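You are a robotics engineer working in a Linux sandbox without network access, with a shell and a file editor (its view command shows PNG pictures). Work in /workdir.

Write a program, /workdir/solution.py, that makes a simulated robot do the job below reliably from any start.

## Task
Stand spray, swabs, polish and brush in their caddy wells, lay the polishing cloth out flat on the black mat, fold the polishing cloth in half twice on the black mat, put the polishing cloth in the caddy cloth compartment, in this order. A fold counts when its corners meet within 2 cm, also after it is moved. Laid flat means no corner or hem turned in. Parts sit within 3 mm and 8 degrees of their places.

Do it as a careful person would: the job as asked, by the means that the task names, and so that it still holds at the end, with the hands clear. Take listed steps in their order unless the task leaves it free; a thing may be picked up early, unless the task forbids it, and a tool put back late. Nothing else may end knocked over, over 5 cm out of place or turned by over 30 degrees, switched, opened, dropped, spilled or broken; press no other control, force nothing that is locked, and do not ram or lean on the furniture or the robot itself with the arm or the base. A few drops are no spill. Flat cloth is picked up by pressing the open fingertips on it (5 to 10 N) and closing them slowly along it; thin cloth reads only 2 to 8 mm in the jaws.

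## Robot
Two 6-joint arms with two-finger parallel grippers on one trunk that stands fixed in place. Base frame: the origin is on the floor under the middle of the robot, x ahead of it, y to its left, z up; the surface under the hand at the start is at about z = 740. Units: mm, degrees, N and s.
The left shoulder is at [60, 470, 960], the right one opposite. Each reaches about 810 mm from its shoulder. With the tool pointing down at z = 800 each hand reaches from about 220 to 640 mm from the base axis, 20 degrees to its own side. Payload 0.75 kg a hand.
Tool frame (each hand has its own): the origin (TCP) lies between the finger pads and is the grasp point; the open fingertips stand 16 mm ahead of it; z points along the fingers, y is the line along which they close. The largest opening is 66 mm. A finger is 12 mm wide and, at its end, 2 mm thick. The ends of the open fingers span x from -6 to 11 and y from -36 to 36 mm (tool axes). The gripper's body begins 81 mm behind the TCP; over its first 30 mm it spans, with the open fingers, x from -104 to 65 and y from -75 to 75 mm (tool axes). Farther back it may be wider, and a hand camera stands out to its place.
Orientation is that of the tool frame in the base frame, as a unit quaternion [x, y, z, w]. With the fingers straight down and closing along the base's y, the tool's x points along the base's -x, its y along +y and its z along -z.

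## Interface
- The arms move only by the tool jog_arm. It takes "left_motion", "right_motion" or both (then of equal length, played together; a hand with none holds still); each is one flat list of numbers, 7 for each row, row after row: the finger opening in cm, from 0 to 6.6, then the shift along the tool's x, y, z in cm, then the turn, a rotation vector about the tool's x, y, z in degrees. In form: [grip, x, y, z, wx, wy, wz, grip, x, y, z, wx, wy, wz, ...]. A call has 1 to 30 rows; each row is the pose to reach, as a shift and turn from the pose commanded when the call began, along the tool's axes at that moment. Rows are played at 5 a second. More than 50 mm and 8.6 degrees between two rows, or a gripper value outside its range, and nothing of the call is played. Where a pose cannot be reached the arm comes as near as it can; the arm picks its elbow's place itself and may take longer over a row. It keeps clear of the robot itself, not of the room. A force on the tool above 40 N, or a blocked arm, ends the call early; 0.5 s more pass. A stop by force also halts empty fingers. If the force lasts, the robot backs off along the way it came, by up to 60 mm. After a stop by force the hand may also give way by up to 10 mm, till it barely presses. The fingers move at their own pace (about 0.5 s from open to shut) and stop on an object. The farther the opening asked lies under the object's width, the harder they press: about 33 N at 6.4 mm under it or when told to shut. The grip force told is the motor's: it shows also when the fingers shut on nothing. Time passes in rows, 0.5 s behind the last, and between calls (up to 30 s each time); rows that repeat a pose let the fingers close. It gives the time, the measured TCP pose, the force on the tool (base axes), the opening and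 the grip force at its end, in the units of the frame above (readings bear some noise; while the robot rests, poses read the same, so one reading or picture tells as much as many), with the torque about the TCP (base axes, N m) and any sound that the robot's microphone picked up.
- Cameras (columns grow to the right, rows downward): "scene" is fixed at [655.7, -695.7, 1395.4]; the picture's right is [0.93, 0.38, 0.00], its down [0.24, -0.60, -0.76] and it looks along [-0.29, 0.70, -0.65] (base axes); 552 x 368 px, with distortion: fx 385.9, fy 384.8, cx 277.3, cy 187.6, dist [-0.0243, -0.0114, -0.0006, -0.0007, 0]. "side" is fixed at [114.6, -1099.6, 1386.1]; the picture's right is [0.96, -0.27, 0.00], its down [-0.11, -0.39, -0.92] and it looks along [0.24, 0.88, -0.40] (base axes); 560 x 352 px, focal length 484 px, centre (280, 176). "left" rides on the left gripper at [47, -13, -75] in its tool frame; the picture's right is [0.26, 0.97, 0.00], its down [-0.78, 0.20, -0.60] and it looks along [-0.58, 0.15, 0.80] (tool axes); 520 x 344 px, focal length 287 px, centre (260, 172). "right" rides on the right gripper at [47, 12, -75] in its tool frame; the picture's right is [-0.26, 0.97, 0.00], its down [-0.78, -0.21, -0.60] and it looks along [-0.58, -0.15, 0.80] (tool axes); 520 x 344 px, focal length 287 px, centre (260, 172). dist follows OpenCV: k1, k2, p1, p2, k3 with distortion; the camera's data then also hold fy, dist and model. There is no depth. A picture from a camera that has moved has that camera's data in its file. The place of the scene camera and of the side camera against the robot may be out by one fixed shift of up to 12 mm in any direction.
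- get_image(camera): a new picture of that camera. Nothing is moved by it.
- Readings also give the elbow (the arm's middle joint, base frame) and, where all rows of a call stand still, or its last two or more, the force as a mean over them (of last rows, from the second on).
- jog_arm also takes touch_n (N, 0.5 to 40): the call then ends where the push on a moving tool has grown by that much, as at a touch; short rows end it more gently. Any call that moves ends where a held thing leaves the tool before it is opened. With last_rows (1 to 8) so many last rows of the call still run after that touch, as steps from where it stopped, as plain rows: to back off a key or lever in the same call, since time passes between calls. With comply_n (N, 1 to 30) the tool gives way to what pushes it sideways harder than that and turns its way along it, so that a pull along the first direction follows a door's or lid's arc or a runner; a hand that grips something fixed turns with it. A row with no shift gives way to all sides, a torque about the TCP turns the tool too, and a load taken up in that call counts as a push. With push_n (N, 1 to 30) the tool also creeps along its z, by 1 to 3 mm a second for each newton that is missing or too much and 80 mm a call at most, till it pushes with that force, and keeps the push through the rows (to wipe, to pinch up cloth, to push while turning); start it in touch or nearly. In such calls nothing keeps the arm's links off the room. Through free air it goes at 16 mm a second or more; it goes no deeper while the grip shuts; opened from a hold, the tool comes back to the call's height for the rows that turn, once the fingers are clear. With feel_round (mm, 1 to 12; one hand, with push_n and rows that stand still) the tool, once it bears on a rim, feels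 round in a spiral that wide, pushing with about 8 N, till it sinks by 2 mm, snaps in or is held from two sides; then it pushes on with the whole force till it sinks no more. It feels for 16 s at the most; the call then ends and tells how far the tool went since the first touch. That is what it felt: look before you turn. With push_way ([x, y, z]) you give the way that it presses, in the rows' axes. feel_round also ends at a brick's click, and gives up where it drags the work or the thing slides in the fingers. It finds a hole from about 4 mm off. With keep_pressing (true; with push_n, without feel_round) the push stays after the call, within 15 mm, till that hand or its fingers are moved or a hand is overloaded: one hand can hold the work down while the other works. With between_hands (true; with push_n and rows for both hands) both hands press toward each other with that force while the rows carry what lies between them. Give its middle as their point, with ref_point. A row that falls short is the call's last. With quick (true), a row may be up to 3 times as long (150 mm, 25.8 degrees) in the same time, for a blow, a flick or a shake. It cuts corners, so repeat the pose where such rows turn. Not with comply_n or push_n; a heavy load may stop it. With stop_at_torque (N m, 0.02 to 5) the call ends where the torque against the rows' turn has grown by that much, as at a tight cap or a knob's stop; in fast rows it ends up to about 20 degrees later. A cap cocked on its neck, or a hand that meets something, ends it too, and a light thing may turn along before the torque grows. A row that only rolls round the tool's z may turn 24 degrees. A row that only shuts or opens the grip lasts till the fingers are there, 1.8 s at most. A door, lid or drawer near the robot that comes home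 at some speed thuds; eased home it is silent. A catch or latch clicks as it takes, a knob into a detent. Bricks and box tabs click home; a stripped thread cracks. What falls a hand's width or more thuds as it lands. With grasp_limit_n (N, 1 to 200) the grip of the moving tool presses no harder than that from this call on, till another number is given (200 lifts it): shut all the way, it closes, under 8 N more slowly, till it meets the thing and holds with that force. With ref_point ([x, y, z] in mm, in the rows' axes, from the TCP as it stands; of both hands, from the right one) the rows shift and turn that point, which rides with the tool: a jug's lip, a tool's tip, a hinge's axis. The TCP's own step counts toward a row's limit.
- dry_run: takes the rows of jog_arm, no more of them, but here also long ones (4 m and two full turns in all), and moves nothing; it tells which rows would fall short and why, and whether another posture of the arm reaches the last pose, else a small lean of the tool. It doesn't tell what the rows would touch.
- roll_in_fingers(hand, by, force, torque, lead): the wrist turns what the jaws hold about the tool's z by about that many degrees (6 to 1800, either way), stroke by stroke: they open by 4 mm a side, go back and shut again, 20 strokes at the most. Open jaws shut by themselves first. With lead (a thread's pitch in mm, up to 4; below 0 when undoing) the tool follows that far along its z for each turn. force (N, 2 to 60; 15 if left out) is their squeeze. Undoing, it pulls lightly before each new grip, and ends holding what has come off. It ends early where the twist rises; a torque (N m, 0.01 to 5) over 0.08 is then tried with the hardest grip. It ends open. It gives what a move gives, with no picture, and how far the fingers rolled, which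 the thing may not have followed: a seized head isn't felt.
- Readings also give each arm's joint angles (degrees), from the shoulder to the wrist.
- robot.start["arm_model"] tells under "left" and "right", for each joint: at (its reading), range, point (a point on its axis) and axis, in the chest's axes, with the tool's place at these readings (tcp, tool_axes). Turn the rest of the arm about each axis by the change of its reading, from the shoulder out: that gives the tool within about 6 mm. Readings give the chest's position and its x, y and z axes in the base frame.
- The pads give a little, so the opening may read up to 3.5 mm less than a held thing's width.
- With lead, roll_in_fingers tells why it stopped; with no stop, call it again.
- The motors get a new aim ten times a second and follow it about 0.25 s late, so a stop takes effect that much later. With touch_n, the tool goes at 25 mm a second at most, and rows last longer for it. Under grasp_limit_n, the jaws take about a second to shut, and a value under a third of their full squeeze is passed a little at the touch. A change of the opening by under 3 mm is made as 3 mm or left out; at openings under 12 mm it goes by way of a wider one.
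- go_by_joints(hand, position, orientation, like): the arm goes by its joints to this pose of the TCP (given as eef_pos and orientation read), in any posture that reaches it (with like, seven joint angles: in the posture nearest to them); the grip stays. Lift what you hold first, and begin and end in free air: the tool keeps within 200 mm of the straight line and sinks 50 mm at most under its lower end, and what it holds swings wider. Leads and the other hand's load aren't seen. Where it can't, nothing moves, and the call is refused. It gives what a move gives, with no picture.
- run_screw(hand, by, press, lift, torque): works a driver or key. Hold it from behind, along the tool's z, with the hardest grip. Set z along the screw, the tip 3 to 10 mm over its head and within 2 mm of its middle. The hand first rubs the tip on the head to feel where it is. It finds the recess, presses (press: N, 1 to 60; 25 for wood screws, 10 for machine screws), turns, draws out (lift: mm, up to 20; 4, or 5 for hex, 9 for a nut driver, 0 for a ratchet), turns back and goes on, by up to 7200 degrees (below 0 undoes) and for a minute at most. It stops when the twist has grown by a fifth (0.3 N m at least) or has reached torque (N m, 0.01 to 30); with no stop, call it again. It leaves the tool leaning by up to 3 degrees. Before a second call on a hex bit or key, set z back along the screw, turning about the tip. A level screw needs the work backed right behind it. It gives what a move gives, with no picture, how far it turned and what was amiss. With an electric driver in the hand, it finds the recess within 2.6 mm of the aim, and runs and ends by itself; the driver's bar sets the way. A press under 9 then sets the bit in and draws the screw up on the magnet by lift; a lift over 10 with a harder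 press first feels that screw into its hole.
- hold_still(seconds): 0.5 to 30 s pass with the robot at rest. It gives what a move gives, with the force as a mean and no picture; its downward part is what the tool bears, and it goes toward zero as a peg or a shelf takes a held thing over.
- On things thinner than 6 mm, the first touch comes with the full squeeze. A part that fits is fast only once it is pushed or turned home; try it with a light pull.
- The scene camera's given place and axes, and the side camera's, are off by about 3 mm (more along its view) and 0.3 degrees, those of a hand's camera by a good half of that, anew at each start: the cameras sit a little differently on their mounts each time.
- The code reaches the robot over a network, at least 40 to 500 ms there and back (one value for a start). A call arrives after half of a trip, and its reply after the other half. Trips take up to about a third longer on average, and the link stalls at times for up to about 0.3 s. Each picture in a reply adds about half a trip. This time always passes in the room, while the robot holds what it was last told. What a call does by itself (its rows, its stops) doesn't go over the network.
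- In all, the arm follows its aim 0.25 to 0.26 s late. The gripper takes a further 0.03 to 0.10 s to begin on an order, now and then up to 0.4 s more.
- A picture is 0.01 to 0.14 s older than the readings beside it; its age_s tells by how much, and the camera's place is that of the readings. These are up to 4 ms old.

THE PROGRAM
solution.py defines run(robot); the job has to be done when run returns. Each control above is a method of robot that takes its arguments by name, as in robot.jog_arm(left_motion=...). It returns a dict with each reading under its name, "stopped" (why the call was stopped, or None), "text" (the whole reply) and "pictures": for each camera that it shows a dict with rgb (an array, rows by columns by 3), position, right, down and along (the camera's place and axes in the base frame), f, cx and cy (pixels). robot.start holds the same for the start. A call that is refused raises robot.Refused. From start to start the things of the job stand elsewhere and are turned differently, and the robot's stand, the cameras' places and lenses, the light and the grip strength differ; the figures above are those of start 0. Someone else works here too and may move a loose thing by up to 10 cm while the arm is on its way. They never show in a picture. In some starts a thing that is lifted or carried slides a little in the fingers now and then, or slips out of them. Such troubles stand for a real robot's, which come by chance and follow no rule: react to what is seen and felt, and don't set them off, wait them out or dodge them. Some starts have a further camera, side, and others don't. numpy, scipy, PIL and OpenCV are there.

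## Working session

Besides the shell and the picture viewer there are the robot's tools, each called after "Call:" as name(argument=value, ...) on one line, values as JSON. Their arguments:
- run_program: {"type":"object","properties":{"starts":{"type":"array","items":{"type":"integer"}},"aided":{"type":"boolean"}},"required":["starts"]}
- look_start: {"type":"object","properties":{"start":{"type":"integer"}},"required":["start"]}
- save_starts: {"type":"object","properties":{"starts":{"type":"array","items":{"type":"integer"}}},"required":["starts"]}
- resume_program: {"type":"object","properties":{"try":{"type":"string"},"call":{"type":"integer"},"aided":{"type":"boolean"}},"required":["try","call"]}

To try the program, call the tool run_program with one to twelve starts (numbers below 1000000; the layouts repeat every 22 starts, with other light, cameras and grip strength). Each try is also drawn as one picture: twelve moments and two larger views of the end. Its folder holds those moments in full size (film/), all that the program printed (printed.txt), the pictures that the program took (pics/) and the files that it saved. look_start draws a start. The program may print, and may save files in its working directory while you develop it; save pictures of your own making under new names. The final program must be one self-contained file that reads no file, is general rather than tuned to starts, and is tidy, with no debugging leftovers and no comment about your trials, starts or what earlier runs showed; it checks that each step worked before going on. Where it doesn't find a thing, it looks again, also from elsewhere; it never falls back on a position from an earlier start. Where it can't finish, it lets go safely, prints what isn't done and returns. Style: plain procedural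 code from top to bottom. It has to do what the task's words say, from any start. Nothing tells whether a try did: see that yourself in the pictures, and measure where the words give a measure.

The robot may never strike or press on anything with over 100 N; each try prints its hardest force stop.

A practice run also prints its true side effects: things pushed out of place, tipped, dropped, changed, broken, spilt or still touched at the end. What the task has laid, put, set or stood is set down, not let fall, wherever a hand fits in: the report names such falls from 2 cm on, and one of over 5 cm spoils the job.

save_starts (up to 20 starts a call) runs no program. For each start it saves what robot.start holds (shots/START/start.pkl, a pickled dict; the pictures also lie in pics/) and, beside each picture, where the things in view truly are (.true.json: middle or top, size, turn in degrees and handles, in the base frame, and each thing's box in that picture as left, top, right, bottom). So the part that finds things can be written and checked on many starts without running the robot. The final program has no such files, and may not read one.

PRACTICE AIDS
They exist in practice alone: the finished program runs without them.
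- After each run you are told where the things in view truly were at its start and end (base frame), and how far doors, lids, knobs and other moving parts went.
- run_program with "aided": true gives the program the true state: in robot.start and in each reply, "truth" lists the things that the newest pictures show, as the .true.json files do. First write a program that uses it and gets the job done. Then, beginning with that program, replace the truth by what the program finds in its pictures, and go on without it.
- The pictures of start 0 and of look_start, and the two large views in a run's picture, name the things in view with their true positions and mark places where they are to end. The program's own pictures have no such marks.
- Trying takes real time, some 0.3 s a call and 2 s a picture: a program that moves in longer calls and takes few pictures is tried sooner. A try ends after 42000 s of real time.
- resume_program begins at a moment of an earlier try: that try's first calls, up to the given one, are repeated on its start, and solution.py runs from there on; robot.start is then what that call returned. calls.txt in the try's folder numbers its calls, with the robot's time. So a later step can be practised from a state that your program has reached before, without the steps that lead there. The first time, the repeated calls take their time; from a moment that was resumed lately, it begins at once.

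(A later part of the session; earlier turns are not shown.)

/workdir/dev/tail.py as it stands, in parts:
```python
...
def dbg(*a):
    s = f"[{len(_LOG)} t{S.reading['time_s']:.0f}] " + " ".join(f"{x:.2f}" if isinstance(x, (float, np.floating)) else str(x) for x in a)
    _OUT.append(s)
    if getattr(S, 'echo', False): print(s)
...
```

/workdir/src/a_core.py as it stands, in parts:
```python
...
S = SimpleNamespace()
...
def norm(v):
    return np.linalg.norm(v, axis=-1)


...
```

Call:
run_program(starts=[305,306,327,328,349,350,728,737,750,759,772,781], aided=true)

```text
start 305: the program ran to its end; ended at 904 s after 531 calls; force stops 0; side effects: none; picture: runs/043_start305/film.png
truly, at the start (base frame, mm): spray bottle middle [314.0, 316.0, 791.0], turned 150.0 degrees; swab tube middle [447.0, 64.0, 781.0], turned 145.0 degrees; polish bottle middle [337.0, 265.0, 777.0], turned 172.0 degrees; lens brush middle [419.0, 439.0, 780.0], turned -75.0 degrees; polishing cloth middle [475.0, -132.0, 755.0], its own corners [[468.0, -16.0, 741.0], [494.0, -99.0, 741.0], [571.0, -256.0, 741.0], [387.0, -138.0, 741.0]], 35% lying open; black mat top [463.0, -87.0, 740.0], turned -95.0 degrees; caddy cloth compartment top [491.0, 217.0, 744.0], turned -95.0 degrees; disc care caddy middle [494.0, 257.0, 753.0], turned -95.0 degrees
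truly, at the end (base frame, mm): spray bottle middle [314.0, 316.0, 791.0], turned 150.0 degrees; swab tube middle [531.0, 355.0, 785.0], turned -172.0 degrees; polish bottle middle [337.0, 265.0, 777.0], turned 172.0 degrees; lens brush middle [419.0, 439.0, 780.0], turned -75.0 degrees; polishing cloth middle [390.0, -88.0, 743.0], its own corners [[534.0, -9.0, 745.0], [360.0, -251.0, 741.0], [355.0, -246.0, 741.0], [531.0, -5.0, 744.0]], 51% lying open; black mat top [463.0, -87.0, 740.0], turned -95.0 degrees; caddy cloth compartment top [499.0, 218.0, 744.0], turned -93.0 degrees; disc care caddy middle [501.0, 258.0, 753.0], turned -93.0 degrees

start 306: the program ran to its end; ended at 966 s after 554 calls; force stops 0; side effects: none; picture: runs/043_start306/film.png
truly, at the start (base frame, mm): spray bottle middle [323.0, 125.0, 791.0], turned -116.0 degrees; swab tube middle [433.0, 429.0, 781.0], turned 98.0 degrees; polish bottle middle [324.0, 452.0, 777.0], turned -38.0 degrees; lens brush middle [312.0, 247.0, 780.0], turned -62.0 degrees; polishing cloth middle [507.0, -162.0, 754.0], its own corners [[504.0, -54.0, 741.0], [521.0, -135.0, 741.0], [581.0, -305.0, 741.0], [434.0, -156.0, 741.0]], 34% lying open; black mat top [488.0, -94.0, 740.0], turned -92.0 degrees; caddy cloth compartment top [501.0, 211.0, 744.0], turned -92.0 degrees; disc care caddy middle [502.0, 250.0, 753.0], turned -92.0 degrees
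truly, at the end (base frame, mm): spray bottle middle [581.0, 347.0, 795.0], turned -64.0 degrees; swab tube middle [433.0, 429.0, 781.0], turned 98.0 degrees; polish bottle middle [324.0, 452.0, 777.0], turned -38.0 degrees; lens brush middle [312.0, 247.0, 780.0], turned -62.0 degrees; polishing cloth middle [427.0, -73.0, 742.0], its own corners [[282.0, 69.0, 741.0], [298.0, -227.0, 742.0], [577.0, -217.0, 741.0], [552.0, 67.0, 759.0]], 97% lying open; black mat top [488.0, -94.0, 740.0], turned -92.0 degrees; caddy cloth compartment top [501.0, 211.0, 744.0], turned -92.0 degrees; disc care caddy middle [502.0, 250.0, 753.0], turned -92.0 degrees

start 327: the program ran to its end; ended at 692 s after 511 calls; force stops 0; side effects: none; picture: runs/043_start327/film.png
truly, at the start (base frame, mm): spray bottle middle [314.0, 316.0, 791.0], turned 150.0 degrees; swab tube middle [447.0, 64.0, 781.0], turned 145.0 degrees; polish bottle middle [337.0, 265.0, 777.0], turned 172.0 degrees; lens brush middle [419.0, 439.0, 780.0], turned -75.0 degrees; polishing cloth middle [475.0, -132.0, 755.0], its own corners [[468.0, -16.0, 741.0], [494.0, -99.0, 741.0], [571.0, -256.0, 741.0], [387.0, -138.0, 741.0]], 35% lying open; black mat top [463.0, -87.0, 740.0], turned -95.0 degrees; caddy cloth compartment top [491.0, 217.0, 744.0], turned -95.0 degrees; disc care caddy middle [494.0, 257.0, 753.0], turned -95.0 degrees
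truly, at the end (base frame, mm): spray bottle middle [314.0, 316.0, 791.0], turned 150.0 degrees; swab tube middle [527.0, 353.0, 785.0], turned -174.0 degrees; polish bottle middle [337.0, 265.0, 777.0], turned 172.0 degrees; lens brush middle [419.0, 439.0, 780.0], turned -75.0 degrees; polishing cloth middle [461.0, -52.0, 744.0], its own corners [[597.0, 98.0, 741.0], [591.0, -199.0, 741.0], [302.0, -182.0, 741.0], [431.0, 29.0, 759.0]], 79% lying open; black mat top [463.0, -87.0, 740.0], turned -95.0 degrees; caddy cloth compartment top [491.0, 217.0, 744.0], turned -95.0 degrees; disc care caddy middle [494.0, 257.0, 753.0], turned -95.0 degrees

start 328: the program ran to its end; ended at 873 s after 531 calls; force stops 0; side effects: none; picture: runs/043_start328/film.png
truly, at the start (base frame, mm): spray bottle middle [323.0, 125.0, 791.0], turned -116.0 degrees; swab tube middle [433.0, 430.0, 781.0], turned 98.0 degrees; polish bottle middle [324.0, 452.0, 777.0], turned -38.0 degrees; lens brush middle [312.0, 247.0, 780.0], turned -62.0 degrees; polishing cloth middle [507.0, -162.0, 754.0], its own corners [[504.0, -54.0, 741.0], [522.0, -134.0, 741.0], [581.0, -305.0, 741.0], [434.0, -156.0, 741.0]], 34% lying open; black mat top [488.0, -94.0, 740.0], turned -92.0 degrees; caddy cloth compartment top [501.0, 211.0, 744.0], turned -92.0 degrees; disc care caddy middle [502.0, 251.0, 753.0], turned -92.0 degrees
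truly, at the end (base frame, mm): spray bottle middle [581.0, 347.0, 795.0], turned -64.0 degrees; swab tube middle [433.0, 430.0, 781.0], turned 98.0 degrees; polish bottle middle [324.0, 452.0, 777.0], turned -38.0 degrees; lens brush middle [312.0, 247.0, 780.0], turned -62.0 degrees; polishing cloth middle [428.0, -85.0, 743.0], its own corners [[307.0, 71.0, 741.0], [352.0, -218.0, 741.0], [549.0, -247.0, 741.0], [575.0, 47.0, 748.0]], 85% lying open; black mat top [488.0, -94.0, 740.0], turned -92.0 degrees; caddy cloth compartment top [501.0, 211.0, 744.0], turned -92.0 degrees; disc care caddy middle [502.0, 251.0, 753.0], turned -92.0 degrees

start 349: the program ran to its end; ended at 733 s after 520 calls; force stops 0; side effects: none; picture: runs/043_start349/film.png
truly, at the start (base frame, mm): spray bottle middle [314.0, 316.0, 791.0], turned 150.0 degrees; swab tube middle [447.0, 64.0, 781.0], turned 145.0 degrees; polish bottle middle [337.0, 265.0, 777.0], turned 172.0 degrees; lens brush middle [419.0, 439.0, 780.0], turned -75.0 degrees; polishing cloth middle [475.0, -132.0, 755.0], its own corners [[468.0, -16.0, 741.0], [494.0, -99.0, 741.0], [571.0, -256.0, 741.0], [387.0, -138.0, 741.0]], 35% lying open; black mat top [463.0, -87.0, 740.0], turned -95.0 degrees; caddy cloth compartment top [491.0, 217.0, 744.0], turned -95.0 degrees; disc care caddy middle [494.0, 257.0, 753.0], turned -95.0 degrees
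truly, at the end (base frame, mm): spray bottle middle [314.0, 316.0, 791.0], turned 150.0 degrees; swab tube middle [528.0, 353.0, 785.0], turned -174.0 degrees; polish bottle middle [337.0, 265.0, 777.0], turned 172.0 degrees; lens brush middle [419.0, 439.0, 780.0], turned -75.0 degrees; polishing cloth middle [416.0, -76.0, 742.0], its own corners [[293.0, 84.0, 745.0], [273.0, -211.0, 742.0], [543.0, -237.0, 741.0], [560.0, 47.0, 761.0]], 95% lying open; black mat top [463.0, -87.0, 740.0], turned -95.0 degrees; caddy cloth compartment top [491.0, 217.0, 744.0], turned -95.0 degrees; disc care caddy middle [494.0, 257.0, 753.0], turned -95.0 degrees

start 350: the program ran to its end; ended at 774 s after 521 calls; force stops 0; side effects: none; picture: runs/043_start350/film.png
truly, at the start (base frame, mm): spray bottle middle [323.0, 125.0, 791.0], turned -116.0 degrees; swab tube middle [433.0, 429.0, 781.0], turned 98.0 degrees; polish bottle middle [324.0, 452.0, 777.0], turned -38.0 degrees; lens brush middle [312.0, 247.0, 780.0], turned -62.0 degrees; polishing cloth middle [507.0, -162.0, 754.0], its own corners [[504.0, -54.0, 741.0], [521.0, -135.0, 741.0], [581.0, -305.0, 741.0], [434.0, -156.0, 741.0]], 34% lying open; black mat top [488.0, -94.0, 740.0], turned -92.0 degrees; caddy cloth compartment top [501.0, 211.0, 744.0], turned -92.0 degrees; disc care caddy middle [502.0, 250.0, 753.0], turned -92.0 degrees
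truly, at the end (base frame, mm): spray bottle middle [581.0, 347.0, 795.0], turned -65.0 degrees; swab tube middle [433.0, 429.0, 781.0], turned 98.0 degrees; polish bottle middle [324.0, 452.0, 777.0], turned -38.0 degrees; lens brush middle [312.0, 247.0, 780.0], turned -62.0 degrees; polishing cloth middle [366.0, -65.0, 749.0], its own corners [[300.0, -228.0, 741.0], [539.0, -115.0, 760.0], [313.0, -83.0, 741.0], [342.0, 16.0, 741.0]], 45% lying open; black mat top [488.0, -94.0, 740.0], turned -92.0 degrees; caddy cloth compartment top [501.0, 211.0, 744.0], turned -92.0 degrees; disc care caddy middle [502.0, 250.0, 753.0], turned -92.0 degrees

start 728: the program ran to its end; ended at 782 s after 510 calls; force stops 0; side effects: none; picture: runs/043_start728/film.png
truly, at the start (base frame, mm): spray bottle middle [320.0, 141.0, 791.0], turned 13.0 degrees; swab tube middle [345.0, 429.0, 781.0], turned -164.0 degrees; polish bottle middle [362.0, 231.0, 777.0], turned -114.0 degrees; lens brush middle [348.0, 370.0, 780.0], turned -121.0 degrees; polishing cloth middle [557.0, -151.0, 754.0], its own corners [[552.0, -34.0, 741.0], [571.0, -123.0, 742.0], [655.0, -274.0, 741.0], [438.0, -162.0, 741.0]], 34% lying open; black mat top [496.0, -123.0, 740.0], turned -96.0 degrees; caddy cloth compartment top [527.0, 181.0, 744.0], turned -96.0 degrees; disc care caddy middle [531.0, 220.0, 753.0], turned -96.0 degrees
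truly, at the end (base frame, mm): spray bottle middle [320.0, 141.0, 791.0], turned 13.0 degrees; swab tube middle [345.0, 429.0, 781.0], turned -164.0 degrees; polish bottle middle [362.0, 231.0, 777.0], turned -114.0 degrees; lens brush middle [348.0, 370.0, 780.0], turned -121.0 degrees; polishing cloth middle [481.0, -115.0, 742.0], its own corners [[646.0, 12.0, 741.0], [614.0, -271.0, 741.0], [323.0, -248.0, 742.0], [356.0, 48.0, 741.0]], 97% lying open; black mat top [496.0, -123.0, 740.0], turned -96.0 degrees; caddy cloth compartment top [527.0, 181.0, 744.0], turned -96.0 degrees; disc care caddy middle [531.0, 220.0, 753.0], turned -96.0 degrees

start 737: the program ran to its end; ended at 845 s after 611 calls; force stops 0; side effects: none; picture: runs/043_start737/film.png
truly, at the start (base frame, mm): spray bottle middle [332.0, 174.0, 791.0], turned 32.0 degrees; swab tube middle [333.0, 430.0, 781.0], turned -113.0 degrees; polish bottle middle [333.0, 301.0, 777.0], turned -166.0 degrees; lens brush middle [298.0, 376.0, 780.0], turned -84.0 degrees; polishing cloth middle [520.0, -192.0, 753.0], its own corners [[526.0, -79.0, 741.0], [533.0, -176.0, 741.0], [573.0, -352.0, 741.0], [392.0, -190.0, 741.0]], 37% lying open; black mat top [471.0, -85.0, 740.0], turned -93.0 degrees; caddy cloth compartment top [489.0, 220.0, 744.0], turned -93.0 degrees; disc care caddy middle [492.0, 260.0, 753.0], turned -93.0 degrees
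truly, at the end (base frame, mm): spray bottle middle [332.0, 174.0, 791.0], turned 32.0 degrees; swab tube middle [333.0, 430.0, 781.0], turned -113.0 degrees; polish bottle middle [333.0, 301.0, 777.0], turned -166.0 degrees; lens brush middle [298.0, 376.0, 780.0], turned -84.0 degrees; polishing cloth middle [363.0, -55.0, 744.0], its own corners [[315.0, -138.0, 741.0], [308.0, -139.0, 751.0], [303.0, -140.0, 745.0], [310.0, -120.0, 741.0]], 26% lying open; black mat top [471.0, -85.0, 740.0], turned -93.0 degrees; caddy cloth compartment top [489.0, 220.0, 744.0], turned -93.0 degrees; disc care caddy middle [492.0, 260.0, 753.0], turned -93.0 degrees

start 750: the program ran to its end; ended at 767 s after 526 calls; force stops 0; side effects: none; picture: runs/043_start750/film.png
truly, at the start (base frame, mm): spray bottle middle [320.0, 141.0, 791.0], turned 13.0 degrees; swab tube middle [345.0, 429.0, 781.0], turned -164.0 degrees; polish bottle middle [362.0, 231.0, 777.0], turned -114.0 degrees; lens brush middle [348.0, 370.0, 780.0], turned -121.0 degrees; polishing cloth middle [557.0, -151.0, 754.0], its own corners [[552.0, -34.0, 741.0], [571.0, -123.0, 742.0], [655.0, -274.0, 741.0], [438.0, -162.0, 741.0]], 34% lying open; black mat top [496.0, -123.0, 740.0], turned -96.0 degrees; caddy cloth compartment top [527.0, 181.0, 744.0], turned -96.0 degrees; disc care caddy middle [531.0, 220.0, 753.0], turned -96.0 degrees
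truly, at the end (base frame, mm): spray bottle middle [320.0, 141.0, 791.0], turned 13.0 degrees; swab tube middle [345.0, 429.0, 781.0], turned -164.0 degrees; polish bottle middle [362.0, 231.0, 777.0], turned -114.0 degrees; lens brush middle [348.0, 370.0, 780.0], turned -121.0 degrees; polishing cloth middle [388.0, -115.0, 744.0], its own corners [[481.0, 20.0, 750.0], [415.0, -259.0, 745.0], [398.0, -287.0, 741.0], [504.0, -11.0, 754.0]], 50% lying open; black mat top [496.0, -123.0, 740.0], turned -96.0 degrees; caddy cloth compartment top [527.0, 181.0, 744.0], turned -96.0 degrees; disc care caddy middle [531.0, 220.0, 753.0], turned -96.0 degrees

start 759: the program ran to its end; ended at 791 s after 531 calls; force stops 0; side effects: none; picture: runs/043_start759/film.png
truly, at the start (base frame, mm): spray bottle middle [332.0, 174.0, 791.0], turned 32.0 degrees; swab tube middle [333.0, 430.0, 781.0], turned -113.0 degrees; polish bottle middle [333.0, 301.0, 777.0], turned -166.0 degrees; lens brush middle [298.0, 376.0, 780.0], turned -84.0 degrees; polishing cloth middle [520.0, -192.0, 753.0], its own corners [[526.0, -79.0, 741.0], [533.0, -176.0, 741.0], [573.0, -352.0, 741.0], [392.0, -190.0, 741.0]], 37% lying open; black mat top [471.0, -85.0, 740.0], turned -93.0 degrees; caddy cloth compartment top [489.0, 220.0, 744.0], turned -93.0 degrees; disc care caddy middle [492.0, 260.0, 753.0], turned -93.0 degrees
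truly, at the end (base frame, mm): spray bottle middle [332.0, 174.0, 791.0], turned 32.0 degrees; swab tube middle [333.0, 430.0, 781.0], turned -113.0 degrees; polish bottle middle [333.0, 301.0, 777.0], turned -166.0 degrees; lens brush middle [298.0, 376.0, 780.0], turned -84.0 degrees; polishing cloth middle [363.0, -100.0, 743.0], its own corners [[479.0, -6.0, 741.0], [379.0, -254.0, 746.0], [374.0, -261.0, 741.0], [476.0, 19.0, 744.0]], 50% lying open; black mat top [471.0, -85.0, 740.0], turned -93.0 degrees; caddy cloth compartment top [489.0, 220.0, 744.0], turned -93.0 degrees; disc care caddy middle [492.0, 260.0, 753.0], turned -93.0 degrees

start 772: the program ran to its end; ended at 703 s after 513 calls; force stops 0; side effects: none; picture: runs/043_start772/film.png
truly, at the start (base frame, mm): spray bottle middle [320.0, 141.0, 791.0], turned 13.0 degrees; swab tube middle [345.0, 429.0, 781.0], turned -164.0 degrees; polish bottle middle [362.0, 231.0, 777.0], turned -114.0 degrees; lens brush middle [348.0, 370.0, 780.0], turned -121.0 degrees; polishing cloth middle [557.0, -151.0, 754.0], its own corners [[552.0, -34.0, 741.0], [571.0, -123.0, 742.0], [655.0, -274.0, 741.0], [438.0, -162.0, 741.0]], 34% lying open; black mat top [496.0, -124.0, 740.0], turned -96.0 degrees; caddy cloth compartment top [527.0, 180.0, 744.0], turned -96.0 degrees; disc care caddy middle [531.0, 220.0, 753.0], turned -96.0 degrees
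truly, at the end (base frame, mm): spray bottle middle [320.0, 141.0, 791.0], turned 13.0 degrees; swab tube middle [345.0, 429.0, 781.0], turned -164.0 degrees; polish bottle middle [362.0, 231.0, 777.0], turned -114.0 degrees; lens brush middle [348.0, 370.0, 780.0], turned -121.0 degrees; polishing cloth middle [387.0, -105.0, 744.0], its own corners [[487.0, 23.0, 741.0], [437.0, -258.0, 741.0], [418.0, -252.0, 743.0], [458.0, 38.0, 742.0]], 50% lying open; black mat top [496.0, -124.0, 740.0], turned -96.0 degrees; caddy cloth compartment top [527.0, 180.0, 744.0], turned -96.0 degrees; disc care caddy middle [531.0, 220.0, 753.0], turned -96.0 degrees

start 781: the program ran to its end; ended at 723 s after 525 calls; force stops 0; side effects: none; picture: runs/043_start781/film.png
truly, at the start (base frame, mm): spray bottle middle [332.0, 174.0, 791.0], turned 32.0 degrees; swab tube middle [333.0, 430.0, 781.0], turned -113.0 degrees; polish bottle middle [333.0, 301.0, 777.0], turned -166.0 degrees; lens brush middle [298.0, 376.0, 780.0], turned -84.0 degrees; polishing cloth middle [520.0, -192.0, 753.0], its own corners [[526.0, -79.0, 741.0], [533.0, -176.0, 741.0], [573.0, -352.0, 741.0], [392.0, -190.0, 741.0]], 37% lying open; black mat top [471.0, -85.0, 740.0], turned -93.0 degrees; caddy cloth compartment top [489.0, 220.0, 744.0], turned -93.0 degrees; disc care caddy middle [492.0, 260.0, 753.0], turned -93.0 degrees
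truly, at the end (base frame, mm): spray bottle middle [332.0, 174.0, 791.0], turned 32.0 degrees; swab tube middle [333.0, 430.0, 781.0], turned -113.0 degrees; polish bottle middle [333.0, 301.0, 777.0], turned -166.0 degrees; lens brush middle [298.0, 376.0, 780.0], turned -84.0 degrees; polishing cloth middle [469.0, -72.0, 742.0], its own corners [[630.0, 61.0, 741.0], [599.0, -236.0, 741.0], [313.0, -206.0, 741.0], [337.0, 91.0, 741.0]], 99% lying open; black mat top [471.0, -85.0, 740.0], turned -93.0 degrees; caddy cloth compartment top [489.0, 220.0, 744.0], turned -93.0 degrees; disc care caddy middle [492.0, 260.0, 753.0], turned -93.0 degrees
```

```bash
cd /workdir; python3 dev/sum.py runs/043_start3* | grep -v -E " (-|pull) s0" | sed 's/ TRY at//g; s/TRY //g' | cut -c1-230
```

```text
== 043_start305 {back=0,line=0} real 3108 
 180 spread s0.91 295x300 S281,291,257,292 d7,7,3,1 h16 o0.90 D248,281,290,276,412,359 top23 |
 219 draw s0.99 302x302 S292,285,288,281 d7,4,2,18 h4 o0.98 D277,289,285,280,416,383 top11 | untuck a 17 -52 8 (-29,5,1); shut [2.0]; 38 (-19,5,34); 38 (-21,10,34); 39 (-19,10,24); 34 (-20,9,9);
 273 untuck s0.89 300x300 S289,291,279,199 d10,5,9,62 h3 o0.88 D230,286,290,228,415,298 top16 |
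 305 iron s0.84 292x295 S261,286,229,233 d7,26,5,66 h9 o0.83 D223,258,284,229,394,297 top23 | shut [2.2,2.4];
 356 turn s0.58 274x274 S267,310,103,242 d5,11,2,89 h8 o0.56 D125,266,282,252,128,334 top28 | shut [2.7,1.9]; OOR;
 408 spread s0.81 277x292 S272,289,194,269 d9,5,16,19 h22 o0.80 D220,273,289,236,377,338 top34 |
 447 draw s0.98 301x301 S290,296,280,287 d8,3,4,10 h5 o0.97 D281,288,296,285,412,401 top14 |
 487 iron s0.99 303x302 S291,296,291,297 d3,2,3,1 h5 o0.98 D291,290,297,294,410,419 top8 | shut [2.6,2.2]; OOR;
 531 fold1 s0.50 152x305 S140,300,147,298 d1,4,4,3 h3 o0.51 D5,7,298,298,297,299 top13 (4,148,5)(2,-150,1)(-5,-149,1)(-1,150,4) |
== 043_start306 {back=0,line=0} real 3080 
 178 spread s0.89 290x302 S271,289,249,294 d10,7,4,1 h10 o0.89 D225,270,288,292,412,346 top20 |
 217 draw s0.97 305x300 S288,287,260,293 d9,5,3,26 h4 o0.96 D255,287,287,278,417,363 top14 | untuck a 26 -33 8 (-30,9,1); shut [2.2]; 44 (-3,13,34); 44 (-4,15,15); 44 (-20,14,7); 38 (-25,10,6);
 270 untuck s0.81 299x300 S290,292,143,319 d37,5,16,31 h16 o0.81 D188,289,292,242,411,270 top37 | OOR;
 304 iron s0.93 300x298 S275,294,259,290 d3,5,1,21 h5 o0.92 D250,273,293,269,392,375 top12 | untuck b 21 -37 12 (-15,10,2); shut [0.0]; put back [0.0] D239,275,293,269,393,367 top15; OOR;
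 337 miss s0.94 309x294 S282,289,262,289 d1,5,0,27 h4 o0.93 D257,280,290,270,393,381 top11 | untuck c 27 -36 16 (-31,7,1); shut [3.8]; 19 (-3,2,31); 20 (-5,4,31); 19 (-11,6,20); 20 (-16,6,13);
 381 untuck s0.77 294x288 S280,279,151,304 d50,4,6,6 h13 o0.77 D187,280,282,234,390,282 top24 |
 412 iron s0.92 308x292 S286,291,246,289 d3,5,6,16 h11 o0.91 D243,285,295,269,384,387 top10 |
 441 draw s0.95 302x299 S289,292,275,276 d2,2,2,20 h4 o0.95 D261,288,294,268,401,384 top11 | shut [4.3,4.0];
 492 turn s0.85 270x298 S247,284,248,296 d3,11,10,4 h6 o0.85 D225,225,295,274,365,361 top23 | LOSTl; shut [2.2,1.8];
 554 spread s0.99 299x301 S278,288,277,296 d8,6,17,9 h6 o0.97 D270,279,296,285,410,388 top19 |
== 043_start327 {back=10,line=0} real 2487 
 179 spread s0.89 281x304 S271,289,251,293 d3,6,4,13 h16 o0.89 D238,270,289,275,408,348 top25 |
 218 draw s0.97 301x300 S291,288,261,295 d8,4,3,29 h3 o0.97 D255,289,287,275,417,362 top11 | untuck b 28 -36 12 (-22,5,1); shut [2.6]; 44 (-7,7,50); 38 (-3,10,28); 31 (-7,6,10); 27 (-14,5,5);
 272 untuck s0.82 299x299 S290,294,149,314 d44,6,15,13 h9 o0.83 D191,290,292,244,415,273 top22 |
 316 iron s0.80 293x295 S276,290,145,312 d32,10,10,25 h13 o0.80 D190,275,291,232,398,272 top24 | shut [1.9,2.6];
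 366 turn s0.55 247x315 S279,307,202,112 d8,8,22,5 h18 o0.54 D61,282,287,227,167,299 top31 | LOSTr; shut [2.6,2.2];
 417 spread s0.83 278x299 S272,293,206,289 d25,1,6,3 h10 o0.84 D200,271,294,278,400,332 top26 |
 456 draw s0.97 300x300 S289,288,258,294 d6,2,4,32 h5 o0.97 D258,288,289,277,410,375 top14 | untuck c 32 -38 12 (-40,7,8); shut [2.2]; 19 (-13,10,34); 20 (-13,15,35); 20 (-21,12,23); 20 (-22,12,19);
 511 untuck s0.78 294x300 S289,294,133,324 d52,4,19,3 h12 o0.79 D180,289,297,247,406,279 top33 |
== 043_start328 {back=10,line=0} real 2990 
 177 spread s0.89 287x307 S276,289,251,296 d4,5,4,1 h10 o0.88 D228,276,287,292,414,350 top20 |
 216 draw s0.97 304x299 S289,285,258,298 d9,4,3,28 h4 o0.95 D249,288,286,281,417,360 top15 | untuck b 28 -29 12 (-22,10,1); shut [2.2]; 19 (0,20,42); 18 (-5,21,19); 11 (-17,23,13); 4 (-8,19,8);
 270 untuck s0.79 298x300 S291,292,134,328 d38,4,31,6 h10 o0.80 D174,291,292,260,415,271 top27 |
 303 iron s0.91 288x311 S283,292,284,255 d1,1,0,18 h5 o0.91 D248,280,292,267,389,379 top14 |
 342 draw s0.93 309x294 S288,289,257,289 d2,3,1,21 h4 o0.93 D254,287,290,268,395,382 top13 | untuck c 21 -45 20 (-24,12,1); shut [2.2]; 19 (-6,17,32); 19 (-5,22,29); 19 (-8,22,21); 19 (-15,23,18);
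 387 untuck s0.76 294x280 S281,274,277,163 d11,2,21,27 h10 o0.76 D188,280,278,231,386,285 top22 |
 430 iron s0.87 311x285 S285,283,270,280 d0,2,5,3 h21 o0.87 D270,283,286,283,382,411 top20 | shut [3.1,2.8];
 480 turn s0.74 249x299 S201,252,244,295 d2,15,25,7 h13 o0.73 D191,149,294,255,346,297 top25 | shut [4.0,6.2];
 531 spread s0.85 283x300 S219,297,273,293 d9,7,8,6 h10 o0.85 D269,199,292,295,399,346 top23 |
== 043_start349 {back=16,line=0} real 2572 
 179 spread s0.82 280x303 S269,287,234,243 d9,9,8,33 h13 o0.82 D191,268,287,263,403,297 top28 |
 218 draw s0.98 302x302 S291,294,249,294 d7,4,6,34 h4 o0.97 D252,289,294,261,418,353 top10 | untuck c 33 -43 12 (-31,2,1); shut [1.8]; 19 (3,12,22); 20 (-1,22,21); 20 (-19,24,12); 20 (-35,24,8);
 273 untuck s0.76 302x291 S288,286,132,318 d56,4,39,3 h12 o0.77 D187,288,288,245,408,276 top29 |
 307 iron s0.90 289x305 S285,290,275,254 d2,3,5,13 h7 o0.89 D241,283,292,257,386,371 top14 |
 346 draw s0.94 297x305 S288,294,279,262 d2,3,2,17 h6 o0.93 D255,287,293,256,396,373 top10 | untuck a 16 -52 16 (-14,12,1); shut [2.1]; 36 (1,13,30); 37 (-3,17,28); 37 (-7,16,20); 33 (-11,17,10);
 390 untuck s0.83 292x292 S282,287,306,159 d6,1,7,75 h13 o0.82 D207,280,289,223,394,293 top35 |
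 424 iron s0.93 304x295 S285,291,275,265 d2,1,5,17 h5 o0.92 D253,285,294,260,394,376 top16 | shut [2.9,2.6];
 470 turn s0.90 272x306 S269,303,265,296 d1,0,0,1 h6 o0.89 D240,237,295,288,372,381 top14 | LOSTr; shut [1.3,1.8];
 520 spread s0.97 299x301 S269,293,282,296 d10,6,10,10 h8 o0.95 D270,271,295,285,406,386 top21 |
== 043_start350 {back=16,line=0} real 2777 
 177 spread s0.92 287x304 S273,289,247,290 d10,7,5,23 h2 o0.91 D242,271,289,268,411,342 top13 |
 216 draw s0.97 301x301 S290,287,263,293 d8,3,3,23 h3 o0.96 D259,290,287,271,419,361 top12 | untuck c 23 -34 12 (-26,0,1); shut [2.2]; 19 (-15,7,39); 20 (-14,13,36); 20 (-11,15,18); 16 (-19,14,6);
 270 untuck s0.80 300x298 S293,286,131,326 d24,5,21,27 h12 o0.81 D186,292,289,245,411,270 top33 |
 303 iron s0.92 294x305 S288,289,283,266 d2,3,4,9 h13 o0.91 D258,286,293,265,395,383 top16 |
 342 draw s0.95 297x305 S289,291,293,264 d2,2,0,14 h4 o0.96 D269,288,294,266,402,387 top9 | untuck a 13 -53 16 (-18,10,1); shut [2.2]; 36 (-4,6,31); 37 (-7,10,30); 37 (-7,13,24); 33 (-11,13,10);
 386 untuck s0.84 298x290 S285,284,280,188 d5,1,8,64 h10 o0.84 D224,285,287,216,400,296 top25 |
 419 iron s0.84 289x293 S262,284,181,291 d6,19,5,77 h6 o0.84 D205,261,286,217,396,261 top19 | LOSTr; OOR; shut [3.2,1.6];
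 470 turn s0.51 249x282 S247,303,136,179 d1,13,0,120 h13 o0.50 D214,262,221,112,120,259 top32 | shut [5.0,2.0];
 521 spread s0.44 275x259 S272,279,50,259 d7,2,6,7 h18 o0.45 D247,229,265,103,145,237 top34 |
```

```bash
cd /workdir; X='ironed step' python3 dev/sum.py runs/043_start7* | grep -v -E " (-|pull) s0" | sed -E 's/(ironed [^D]*)D[0-9]+,[0-9]+,[0-9]+,[0-9]+,([0-9,]+) top[0-9]*;/\1\2;/g; s/ D[0-9,]* top[0-9]*;/;/g; s/TRY //g; s/ o0\.[0-9]+//; s/ step//g' | cut -c1-240
```

```text
== 043_start728 {back=0,line=0} real 2829 
 124 spread s0.97 295x305 S273,290,286,297 d11,5,4,3 h5 D283,270,289,296,411,394 top13 |
 163 draw s0.99 302x301 S287,286,292,295 d11,3,4,3 h3 D291,285,285,296,414,404 top9 | ironed [(21,13),(21,8)] 415,425;
 204 iron s0.97 297x309 S290,296,294,292 d3,0,1,1 h4 D292,289,295,292,404,422 top7 | shut [2.4,2.7]; OOR;
 248 fold1 s0.50 152x306 S142,297,145,296 d1,6,7,1 h4 D8,5,296,299,293,302 top11 (3,146,2)(2,-150,2)(-3,-147,1)(-2,152,1) | shut 2.00; tip 45 [39,66,93,120]; 3.10; 3.10; LOSTr; 3.40; 0.00;
 344 slip s0.46 157x290 S134,285,135,272 d10,4,13,1 h11 D40,18,232,284,250,267 top33 | ironed [(22,1),(22,15)] 259,276;
 375 straighten s0.50 159x309 S138,298,135,294 d13,3,7,2 h12 D38,16,250,298,265,283 top27 | thick [3.1,3.1]; shut [3.1,2.7]; unfold False 25.00 291 turn;
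 421 turn s0.88 296x303 S248,271,294,299 d6,2,10,4 h27 D294,198,280,299,401,349 top37 | shut [2.4,3.1];
 471 spread s0.97 290x302 S279,296,282,295 d5,4,3,5 h2 D281,278,295,296,407,407 top13 |
 510 draw s0.99 301x302 S292,284,293,297 d7,1,2,5 h8 D292,291,284,297,414,410 top16 |
== 043_start737 {back=0,line=20} real 3567 
 124 spread s0.96 296x301 S274,289,282,298 d7,3,4,8 h3 D281,272,286,296,410,392 top13 |
 163 draw s0.99 303x302 S290,290,291,294 d7,2,3,6 h4 D290,288,287,294,417,403 top7 | ironed [(21,12),(21,11)] 417,423;
 204 iron s0.99 307x301 S294,297,295,293 d3,0,1,1 h3 D295,291,296,294,409,422 top6 | shut [2.3,2.0];
 248 fold1 s0.51 153x305 S143,300,148,299 d1,6,4,2 h4 D5,5,297,298,294,301 top11 (4,147,3)(-1,-151,3)(-5,-147,1)(2,151,1) | shut 3.50; tip 41 [39,67,95,122]; 4.70; 3.50; 3.90; 4.70;
 339 slip s0.43 161x270 S149,233,149,266 d10,0,1,7 h11 D5,6,228,235,231,232 top40 | ironed [(39,20),(39,30)] 292,293;
 369 straighten s0.52 154x304 S148,298,150,298 d3,3,4,2 h3 D3,5,295,298,297,297 top8 | shut 3.50; tip 39 [45,71,98,124]; 4.70; 4.30; 3.10; 5.10;
 462 slip s0.42 158x261 S148,225,150,258 d5,1,0,9 h8 D2,5,223,224,225,223 top35 | ironed [(43,19),(43,31)] 280,279;
 493 straighten s0.52 155x304 S148,301,151,294 d2,3,3,3 h4 D2,5,297,297,298,296 top7 | shut 2.70; shut 3.90; tip 41 [39,68,96,124]; 4.30; 3.10; 3.10; 3.90;
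 611 fold2 s0.27 158x155 S151,146,155,143 d3,9,3,3 h1 D18,7,12,21,12,21 top16 (-5,5,1)(2,4,11)(7,4,5)(-4,-14,1) |
== 043_start750 {back=10,line=0} real 3255 
 134 spread s0.90 292x303 S279,291,260,293 d8,7,3,1 h19 D259,279,292,292,412,380 top24 |
 172 draw s0.99 302x301 S288,288,291,296 d7,4,3,4 h3 D290,287,289,298,419,405 top10 | ironed [(21,15),(21,7)] 415,428; ironed [12,7] 414,426;
 215 iron s0.99 303x300 S290,296,294,297 d4,2,2,1 h2 D294,290,296,297,412,420 top8 | shut [2.2,1.9]; OOR;
 259 fold1 s0.51 151x304 S143,299,145,301 d2,2,4,2 h1 D4,6,296,298,295,298 top10 (3,147,3)(1,-149,5)(-4,-148,1)(0,150,1) | shut 2.20; tip 45 [39,67,94,122]; 3.80; LOSTr; 2.90; 4.80; 3.20;
 352 slip s0.42 170x273 S136,223,132,271 d17,0,0,36 h22 D23,19,180,221,199,202 top36 | ironed [(37,15),(37,25)] 252,255; ironed [16,24] 255,258;
 385 straighten s0.50 157x301 S138,294,132,298 d8,3,3,14 h10 D22,18,256,294,273,276 top25 | LOSTr; OOR; thick [3.8,1.6]; shut [3.8,1.6]; put back [3.8,1.6]; unfold False 25.00 284 miss;
 428 miss s0.49 156x300 S143,287,130,293 d6,3,7,16 h6 D22,17,269,285,268,286 top21 | LOSTl; OOR; shut [2.9,2.9]; unfold False 37.50 269 turn;
 475 turn s0.49 153x300 S146,284,137,295 d3,1,1,15 h5 D7,20,287,287,282,291 top22 | LOSTl; shut [2.2,2.9];
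 526 spread s0.49 151x319 S115,297,146,297 d11,8,16,8 h11 D38,33,286,295,318,263 top23 |
== 043_start759 {back=10,line=20} real 3033 
 124 spread s0.95 293x300 S268,288,285,298 d10,6,4,5 h3 D285,266,287,296,407,394 top13 |
 162 draw s0.99 301x301 S289,287,293,294 d9,2,3,3 h3 D292,288,288,294,418,404 top9 | ironed [(21,14),(21,10)] 418,422; ironed [12,10] 417,420;
 205 iron s1.01 303x303 S290,298,298,297 d5,1,3,2 h3 D296,288,297,298,416,419 top8 | shut [2.5,1.8]; OOR;
 250 fold1 s0.51 152x304 S144,298,147,299 d3,4,4,1 h2 D2,7,297,297,298,296 top12 (4,149,2)(0,-148,5)(-6,-150,1)(2,148,1) | shut 2.20; tip 41 [39,67,94,122]; 3.50; 2.50; 6.20;
 335 slip s0.47 158x290 S138,288,138,262 d4,8,10,3 h11 D21,21,247,287,267,267 top31 | ironed [(23,4),(23,10)] 281,279; ironed [5,10] 282,279;
 368 straighten s0.50 153x302 S139,297,138,284 d6,7,8,5 h7 D17,17,265,297,281,281 top24 | shut 2.50; shut 2.00; shut 3.20; tip 28 [73,89,106,123]; 4.00; 3.50; 4.20; 5.50;
 498 slip s0.42 157x266 S139,262,133,240 d5,9,14,1 h14 D28,15,225,264,239,250 top39 | OOR; ironed [(35,16),(35,24)] 277,285; ironed [17,25] 277,286;
 531 straighten s0.49 152x303 S142,299,133,290 d5,6,10,2 h4 D25,9,267,298,275,289 top20 |
== 043_start772 {back=16,line=0} real 2809 
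 125 spread s0.97 297x300 S279,289,283,296 d10,7,4,4 h4 D281,276,290,296,413,396 top12 |
 164 draw s0.99 302x301 S289,285,292,295 d9,3,3,4 h4 D291,289,284,295,417,404 top10 | ironed [(21,9),(21,12)] 416,425; ironed [1,12] 416,418;
 207 iron s1.01 302x302 S289,295,297,297 d5,4,2,2 h2 o1.00 D296,288,296,297,415,418 top7 | shut [2.0,1.7]; OOR;
 250 fold1 s0.50 152x303 S142,296,145,300 d2,5,7,1 h2 D1,5,295,298,298,295 top11 (3,148,2)(-1,-147,5)(-4,-150,1)(2,149,1) | shut 1.90; tip 45 [39,67,94,122]; 2.70; 2.60; 4.10; 0.00;
 346 slip s0.47 165x302 S129,298,122,283 d9,6,11,2 h15 D78,60,164,295,224,238 top36 | ironed [(17,-1),(17,4)] 224,238; ironed [0,-1] 222,237;
 379 straighten s0.48 167x304 S129,300,120,288 d11,5,6,5 h16 D78,60,166,298,225,240 top36 | shut [1.9,2.4]; unfold False 25.00 290 turn;
 425 turn s0.47 163x301 S117,292,120,295 d19,2,2,24 h15 D75,54,173,293,226,242 top35 | shut [2.7,6.1];
 476 spread s0.50 162x303 S135,286,158,292 d1,5,15,4 h7 D31,16,286,297,287,298 top16 | shut [0.0,2.0]; put back [0.0,2.0]; OOR;
 513 miss s0.49 158x300 S130,285,154,294 d3,5,13,3 h6 D32,20,285,292,283,296 top16 |
== 043_start781 {back=16,line=20} real 2641 
 125 spread s0.96 297x299 S273,288,282,296 d10,5,4,8 h3 D281,269,287,296,410,391 top13 |
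 164 draw s1.00 304x302 S290,286,290,295 d10,3,4,5 h4 D290,289,284,294,417,402 top10 | ironed [(21,10),(21,8)] 416,421; ironed [3,7] 417,414;
 206 iron s1.01 302x303 S289,295,298,296 d6,3,3,2 h3 D297,287,294,298,415,416 top6 | LOSTl; shut [1.6,1.6]; OOR;
 252 fold1 s0.52 154x305 S142,297,150,298 d3,6,4,4 h1 D4,9,294,298,300,292 top13 (4,149,2)(0,-145,5)(-6,-151,1)(1,147,1) | shut 2.60; tip 41 [39,67,95,123]; 5.60;
 310 slip s0.42 162x262 S146,251,149,247 d0,8,2,2 h14 D3,7,249,250,254,246 top34 | ironed [(36,16),(36,25)] 299,290; ironed [17,19] 295,288;
 343 straighten s0.50 160x305 S147,298,150,280 d0,16,5,1 h14 D3,7,296,298,301,292 top17 | shut [2.1,2.0]; unfold False 25.00 288 turn;
 394 turn s0.77 240x304 S204,291,217,298 d8,16,20,2 h3 D190,182,291,298,354,343 top23 | shut [3.0,2.4];
 444 spread s0.96 289x302 S270,296,280,298 d6,9,2,5 h4 D278,270,296,298,404,404 top13 |
 483 draw s1.00 304x302 S289,290,290,297 d6,6,3,4 h5 D291,288,292,298,417,409 top12 | ironed [(21,15),(21,9)] 416,426; ironed [8,9] 416,421;
 525 iron s1.00 300x304 S287,297,295,298 d4,4,2,1 h3 D294,287,298,297,414,419 top6 |
```

```bash
cd /workdir
cat > dev/t_pull.py <<'E'
import sys,re,glob,numpy as np
R={}
for d in sorted(glob.glob('runs/03[0-9]_*')+glob.glob('runs/04[0-9]_*')):
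    try: L=[l for l in open(d+'/dbg.txt') if '] SEE ' in l]
    except: continue
    if len(L)<4 or ' pull ' not in L[1]: continue
    try: C=[np.array(eval(re.search(r'\(\[\[.*\]\]',l)[0][1:])) for l in L[:4]]
    except: continue
    lay=int(d.split('start')[1])%22; S=re.search(r' S([\d,]+)',L[1])[1].split(',')
    n=lambda v:int(np.linalg.norm(v))
    R.setdefault(lay,[]).append((C,int(S[3]),L[2].split()[3][:2]+L[3].split()[3][:2]+re.search(r' d([\d,]+)',L[3])[1].split(',')[3]))
for lay in sorted(R):
    C=R[lay][-1][0]
    print(lay,'c3',C[0][3,:2],'c2',C[0][2,:2],'D32',n(C[0][3]-C[0][2]),'D03',n(C[0][3]-C[0][0]),'-> c3',C[1][3,:2]-C[0][3,:2],'c2',C[1][2,:2],' '.join(f'{n(C[1][3]-C[1][2])}/{s}/{o}' for C,s,o in R[lay][-5:]))
E
python3 dev/t_pull.py | cut -c1-200
```

```text
0 c3 [433 -35] c2 [ 621 -171] D32 232 D03 153 -> c3 [-139   72] c2 [ 432 -223] 295/292/spdr6 295/294/spdr6 295/292/spdr1 292/292/spdr8 294/292/spdr4
1 c3 [ 472 -119] c2 [ 635 -265] D32 218 D03 176 -> c3 [-153  152] c2 [ 426 -242] 292/290/spdr5 294/290/spdr4 294/293/spdr4 294/289/spdr5 295/293/spdr5
2 c3 [ 438 -162] c2 [ 655 -274] D32 244 D03 171 -> c3 [-114  155] c2 [ 427 -283] 286/284/unun28 294/292/unun33 294/292/spdr3 294/290/spdr4 294/292/spdr4
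3 c3 [ 425 -104] c2 [ 672 -137] D32 249 D03 160 -> c3 [-117  129] c2 [ 503 -193] 290/285/spdr5 289/284/spdr6 290/283/spdr5 290/286/spdr4 292/288/spdr5
4 c3 [393 -39] c2 [ 603 -148] D32 236 D03 151 -> c3 [-123   86] c2 [ 460 -173] 290/287/spdr6 289/287/spdr5 292/288/spdr6 290/288/spdr5 290/288/spdr5
5 c3 [ 347 -209] c2 [ 595 -231] D32 248 D03 184 -> c3 [-94 133] c2 [ 415 -316] 286/281/spdr3 289/285/spdr6
6 c3 [ 455 -142] c2 [ 677 -224] D32 236 D03 157 -> c3 [-133  151] c2 [ 475 -240] 287/283/spdr5 292/287/spdr7 291/288/spdr3 290/288/spdr5 292/290/spdr5
7 c3 [ 415 -202] c2 [ 633 -314] D32 245 D03 169 -> c3 [-108  152] c2 [ 401 -327] 292/291/spdr3 293/290/spdr5 294/291/spdr3 293/290/spdr4 292/289/spdr6
8 c3 [397 -59] c2 [ 611 -158] D32 235 D03 146 -> c3 [-113   99] c2 [ 446 -205] 293/290/spdr4 293/288/spdr4 292/290/spdr4 292/288/sptu4 293/289/spdr6
9 c3 [ 455 -129] c2 [ 633 -312] D32 255 D03 159 -> c3 [-149  153] c2 [ 398 -257] 295/294/spdr6 293/292/spdr8 295/292/spdr6 295/295/spdr7
10 c3 [ 385 -130] c2 [ 601 -238] D32 241 D03 144 -> c3 [-98 151] c2 [ 404 -246] 288/286/spdr6 289/287/spdr4 289/285/spdr4 290/287/spdr8 291/289/spir1
11 c3 [ 392 -190] c2 [ 573 -352] D32 242 D03 174 -> c3 [-102  153] c2 [ 375 -319] 295/293/unun23 294/292/unun20 294/293/spdr6 294/291/spdr3 294/292/spdr5
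12 c3 [ 351 -170] c2 [ 580 -206] D32 231 D03 180 -> c3 [-38 151] c2 [ 430 -281] 291/287/sptu3 286/283/spdr7
13 c3 [ 468 -112] c2 [ 689 -222] D32 246 D03 156 -> c3 [-171  144] c2 [ 424 -233] 294/291/spdr4 292/290/spdr5 294/294/spdr4 293/291/spdr6 293/292/spdr4
14 c3 [ 523 -101] c2 [ 705 -202] D32 208 D03 105 -> c3 [-204  147] c2 [ 374 -196] 256/252/spdr5 248/246/spdr4
15 c3 [ 403 -117] c2 [ 636 -148] D32 235 D03 169 -> c3 [-96 143] c2 [ 492 -195] 292/288/spdr5 290/287/spdr7 291/287/spdr4 290/285/spdr9 288/286/spdr7
16 c3 [393 -34] c2 [ 612 -134] D32 240 D03 124 -> c3 [-94  61] c2 [ 503 -176] 289/284/spdr7 287/282/spdr8
17 c3 [ 370 -123] c2 [ 577 -278] D32 258 D03 165 -> c3 [-68 148] c2 [ 376 -259] 292/290/spdr4 292/290/spdr3 293/291/spdr5 293/290/spdr5 293/293/spdr3
18 c3 [459 -45] c2 [ 673 -156] D32 241 D03 152 -> c3 [-161   78] c2 [ 477 -187] 292/245/spdr4 291/245/spdr5 285/284/spdr4 290/285/spdr5 283/238/spdr4
19 c3 [ 387 -138] c2 [ 571 -256] D32 218 D03 146 -> c3 [-73 130] c2 [ 385 -251] 264/282/unsp2 268/274/sptu22 260/282/spdr18 264/284/spdr29 253/277/spdr34
20 c3 [ 434 -156] c2 [ 581 -305] D32 209 D03 123 -> c3 [-89 133] c2 [ 369 -285] 258/253/unun64 255/252/spdr30 258/252/spdr26 264/254/spdr28 263/255/spdr23
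21 c3 [ 419 -130] c2 [ 555 -286] D32 206 D03 118 -> c3 [-107  148] c2 [ 384 -261] 291/291/spdr4 288/284/spdr9
```

```bash
cd /workdir; grep -h -E "SEE (-|pull)" runs/043_start305/dbg.txt runs/043_start306/dbg.txt runs/043_start737/dbg.txt runs/040_start146/dbg.txt| cut -c1-20;  python3 dev/orth2.py view/a.png 4 190 1.0 $(for r in 043_305 043_306 043_737 040_146; do echo $r:$(grep -h -E "SEE (-|pull)" runs/${r/_/_start}/dbg.txt | head -2 | sed 's/^.//; s/ .*//' | paste -sd,); done)
```

```text
[91 t125] SEE - s0.3
[130 t194] SEE pull 
[89 t129] SEE - s0.3
[127 t197] SEE pull 
[36 t46] SEE - s0.37
[74 t98] SEE pull s0
[94 t105] SEE - s0.3
[132 t166] SEE pull 
```

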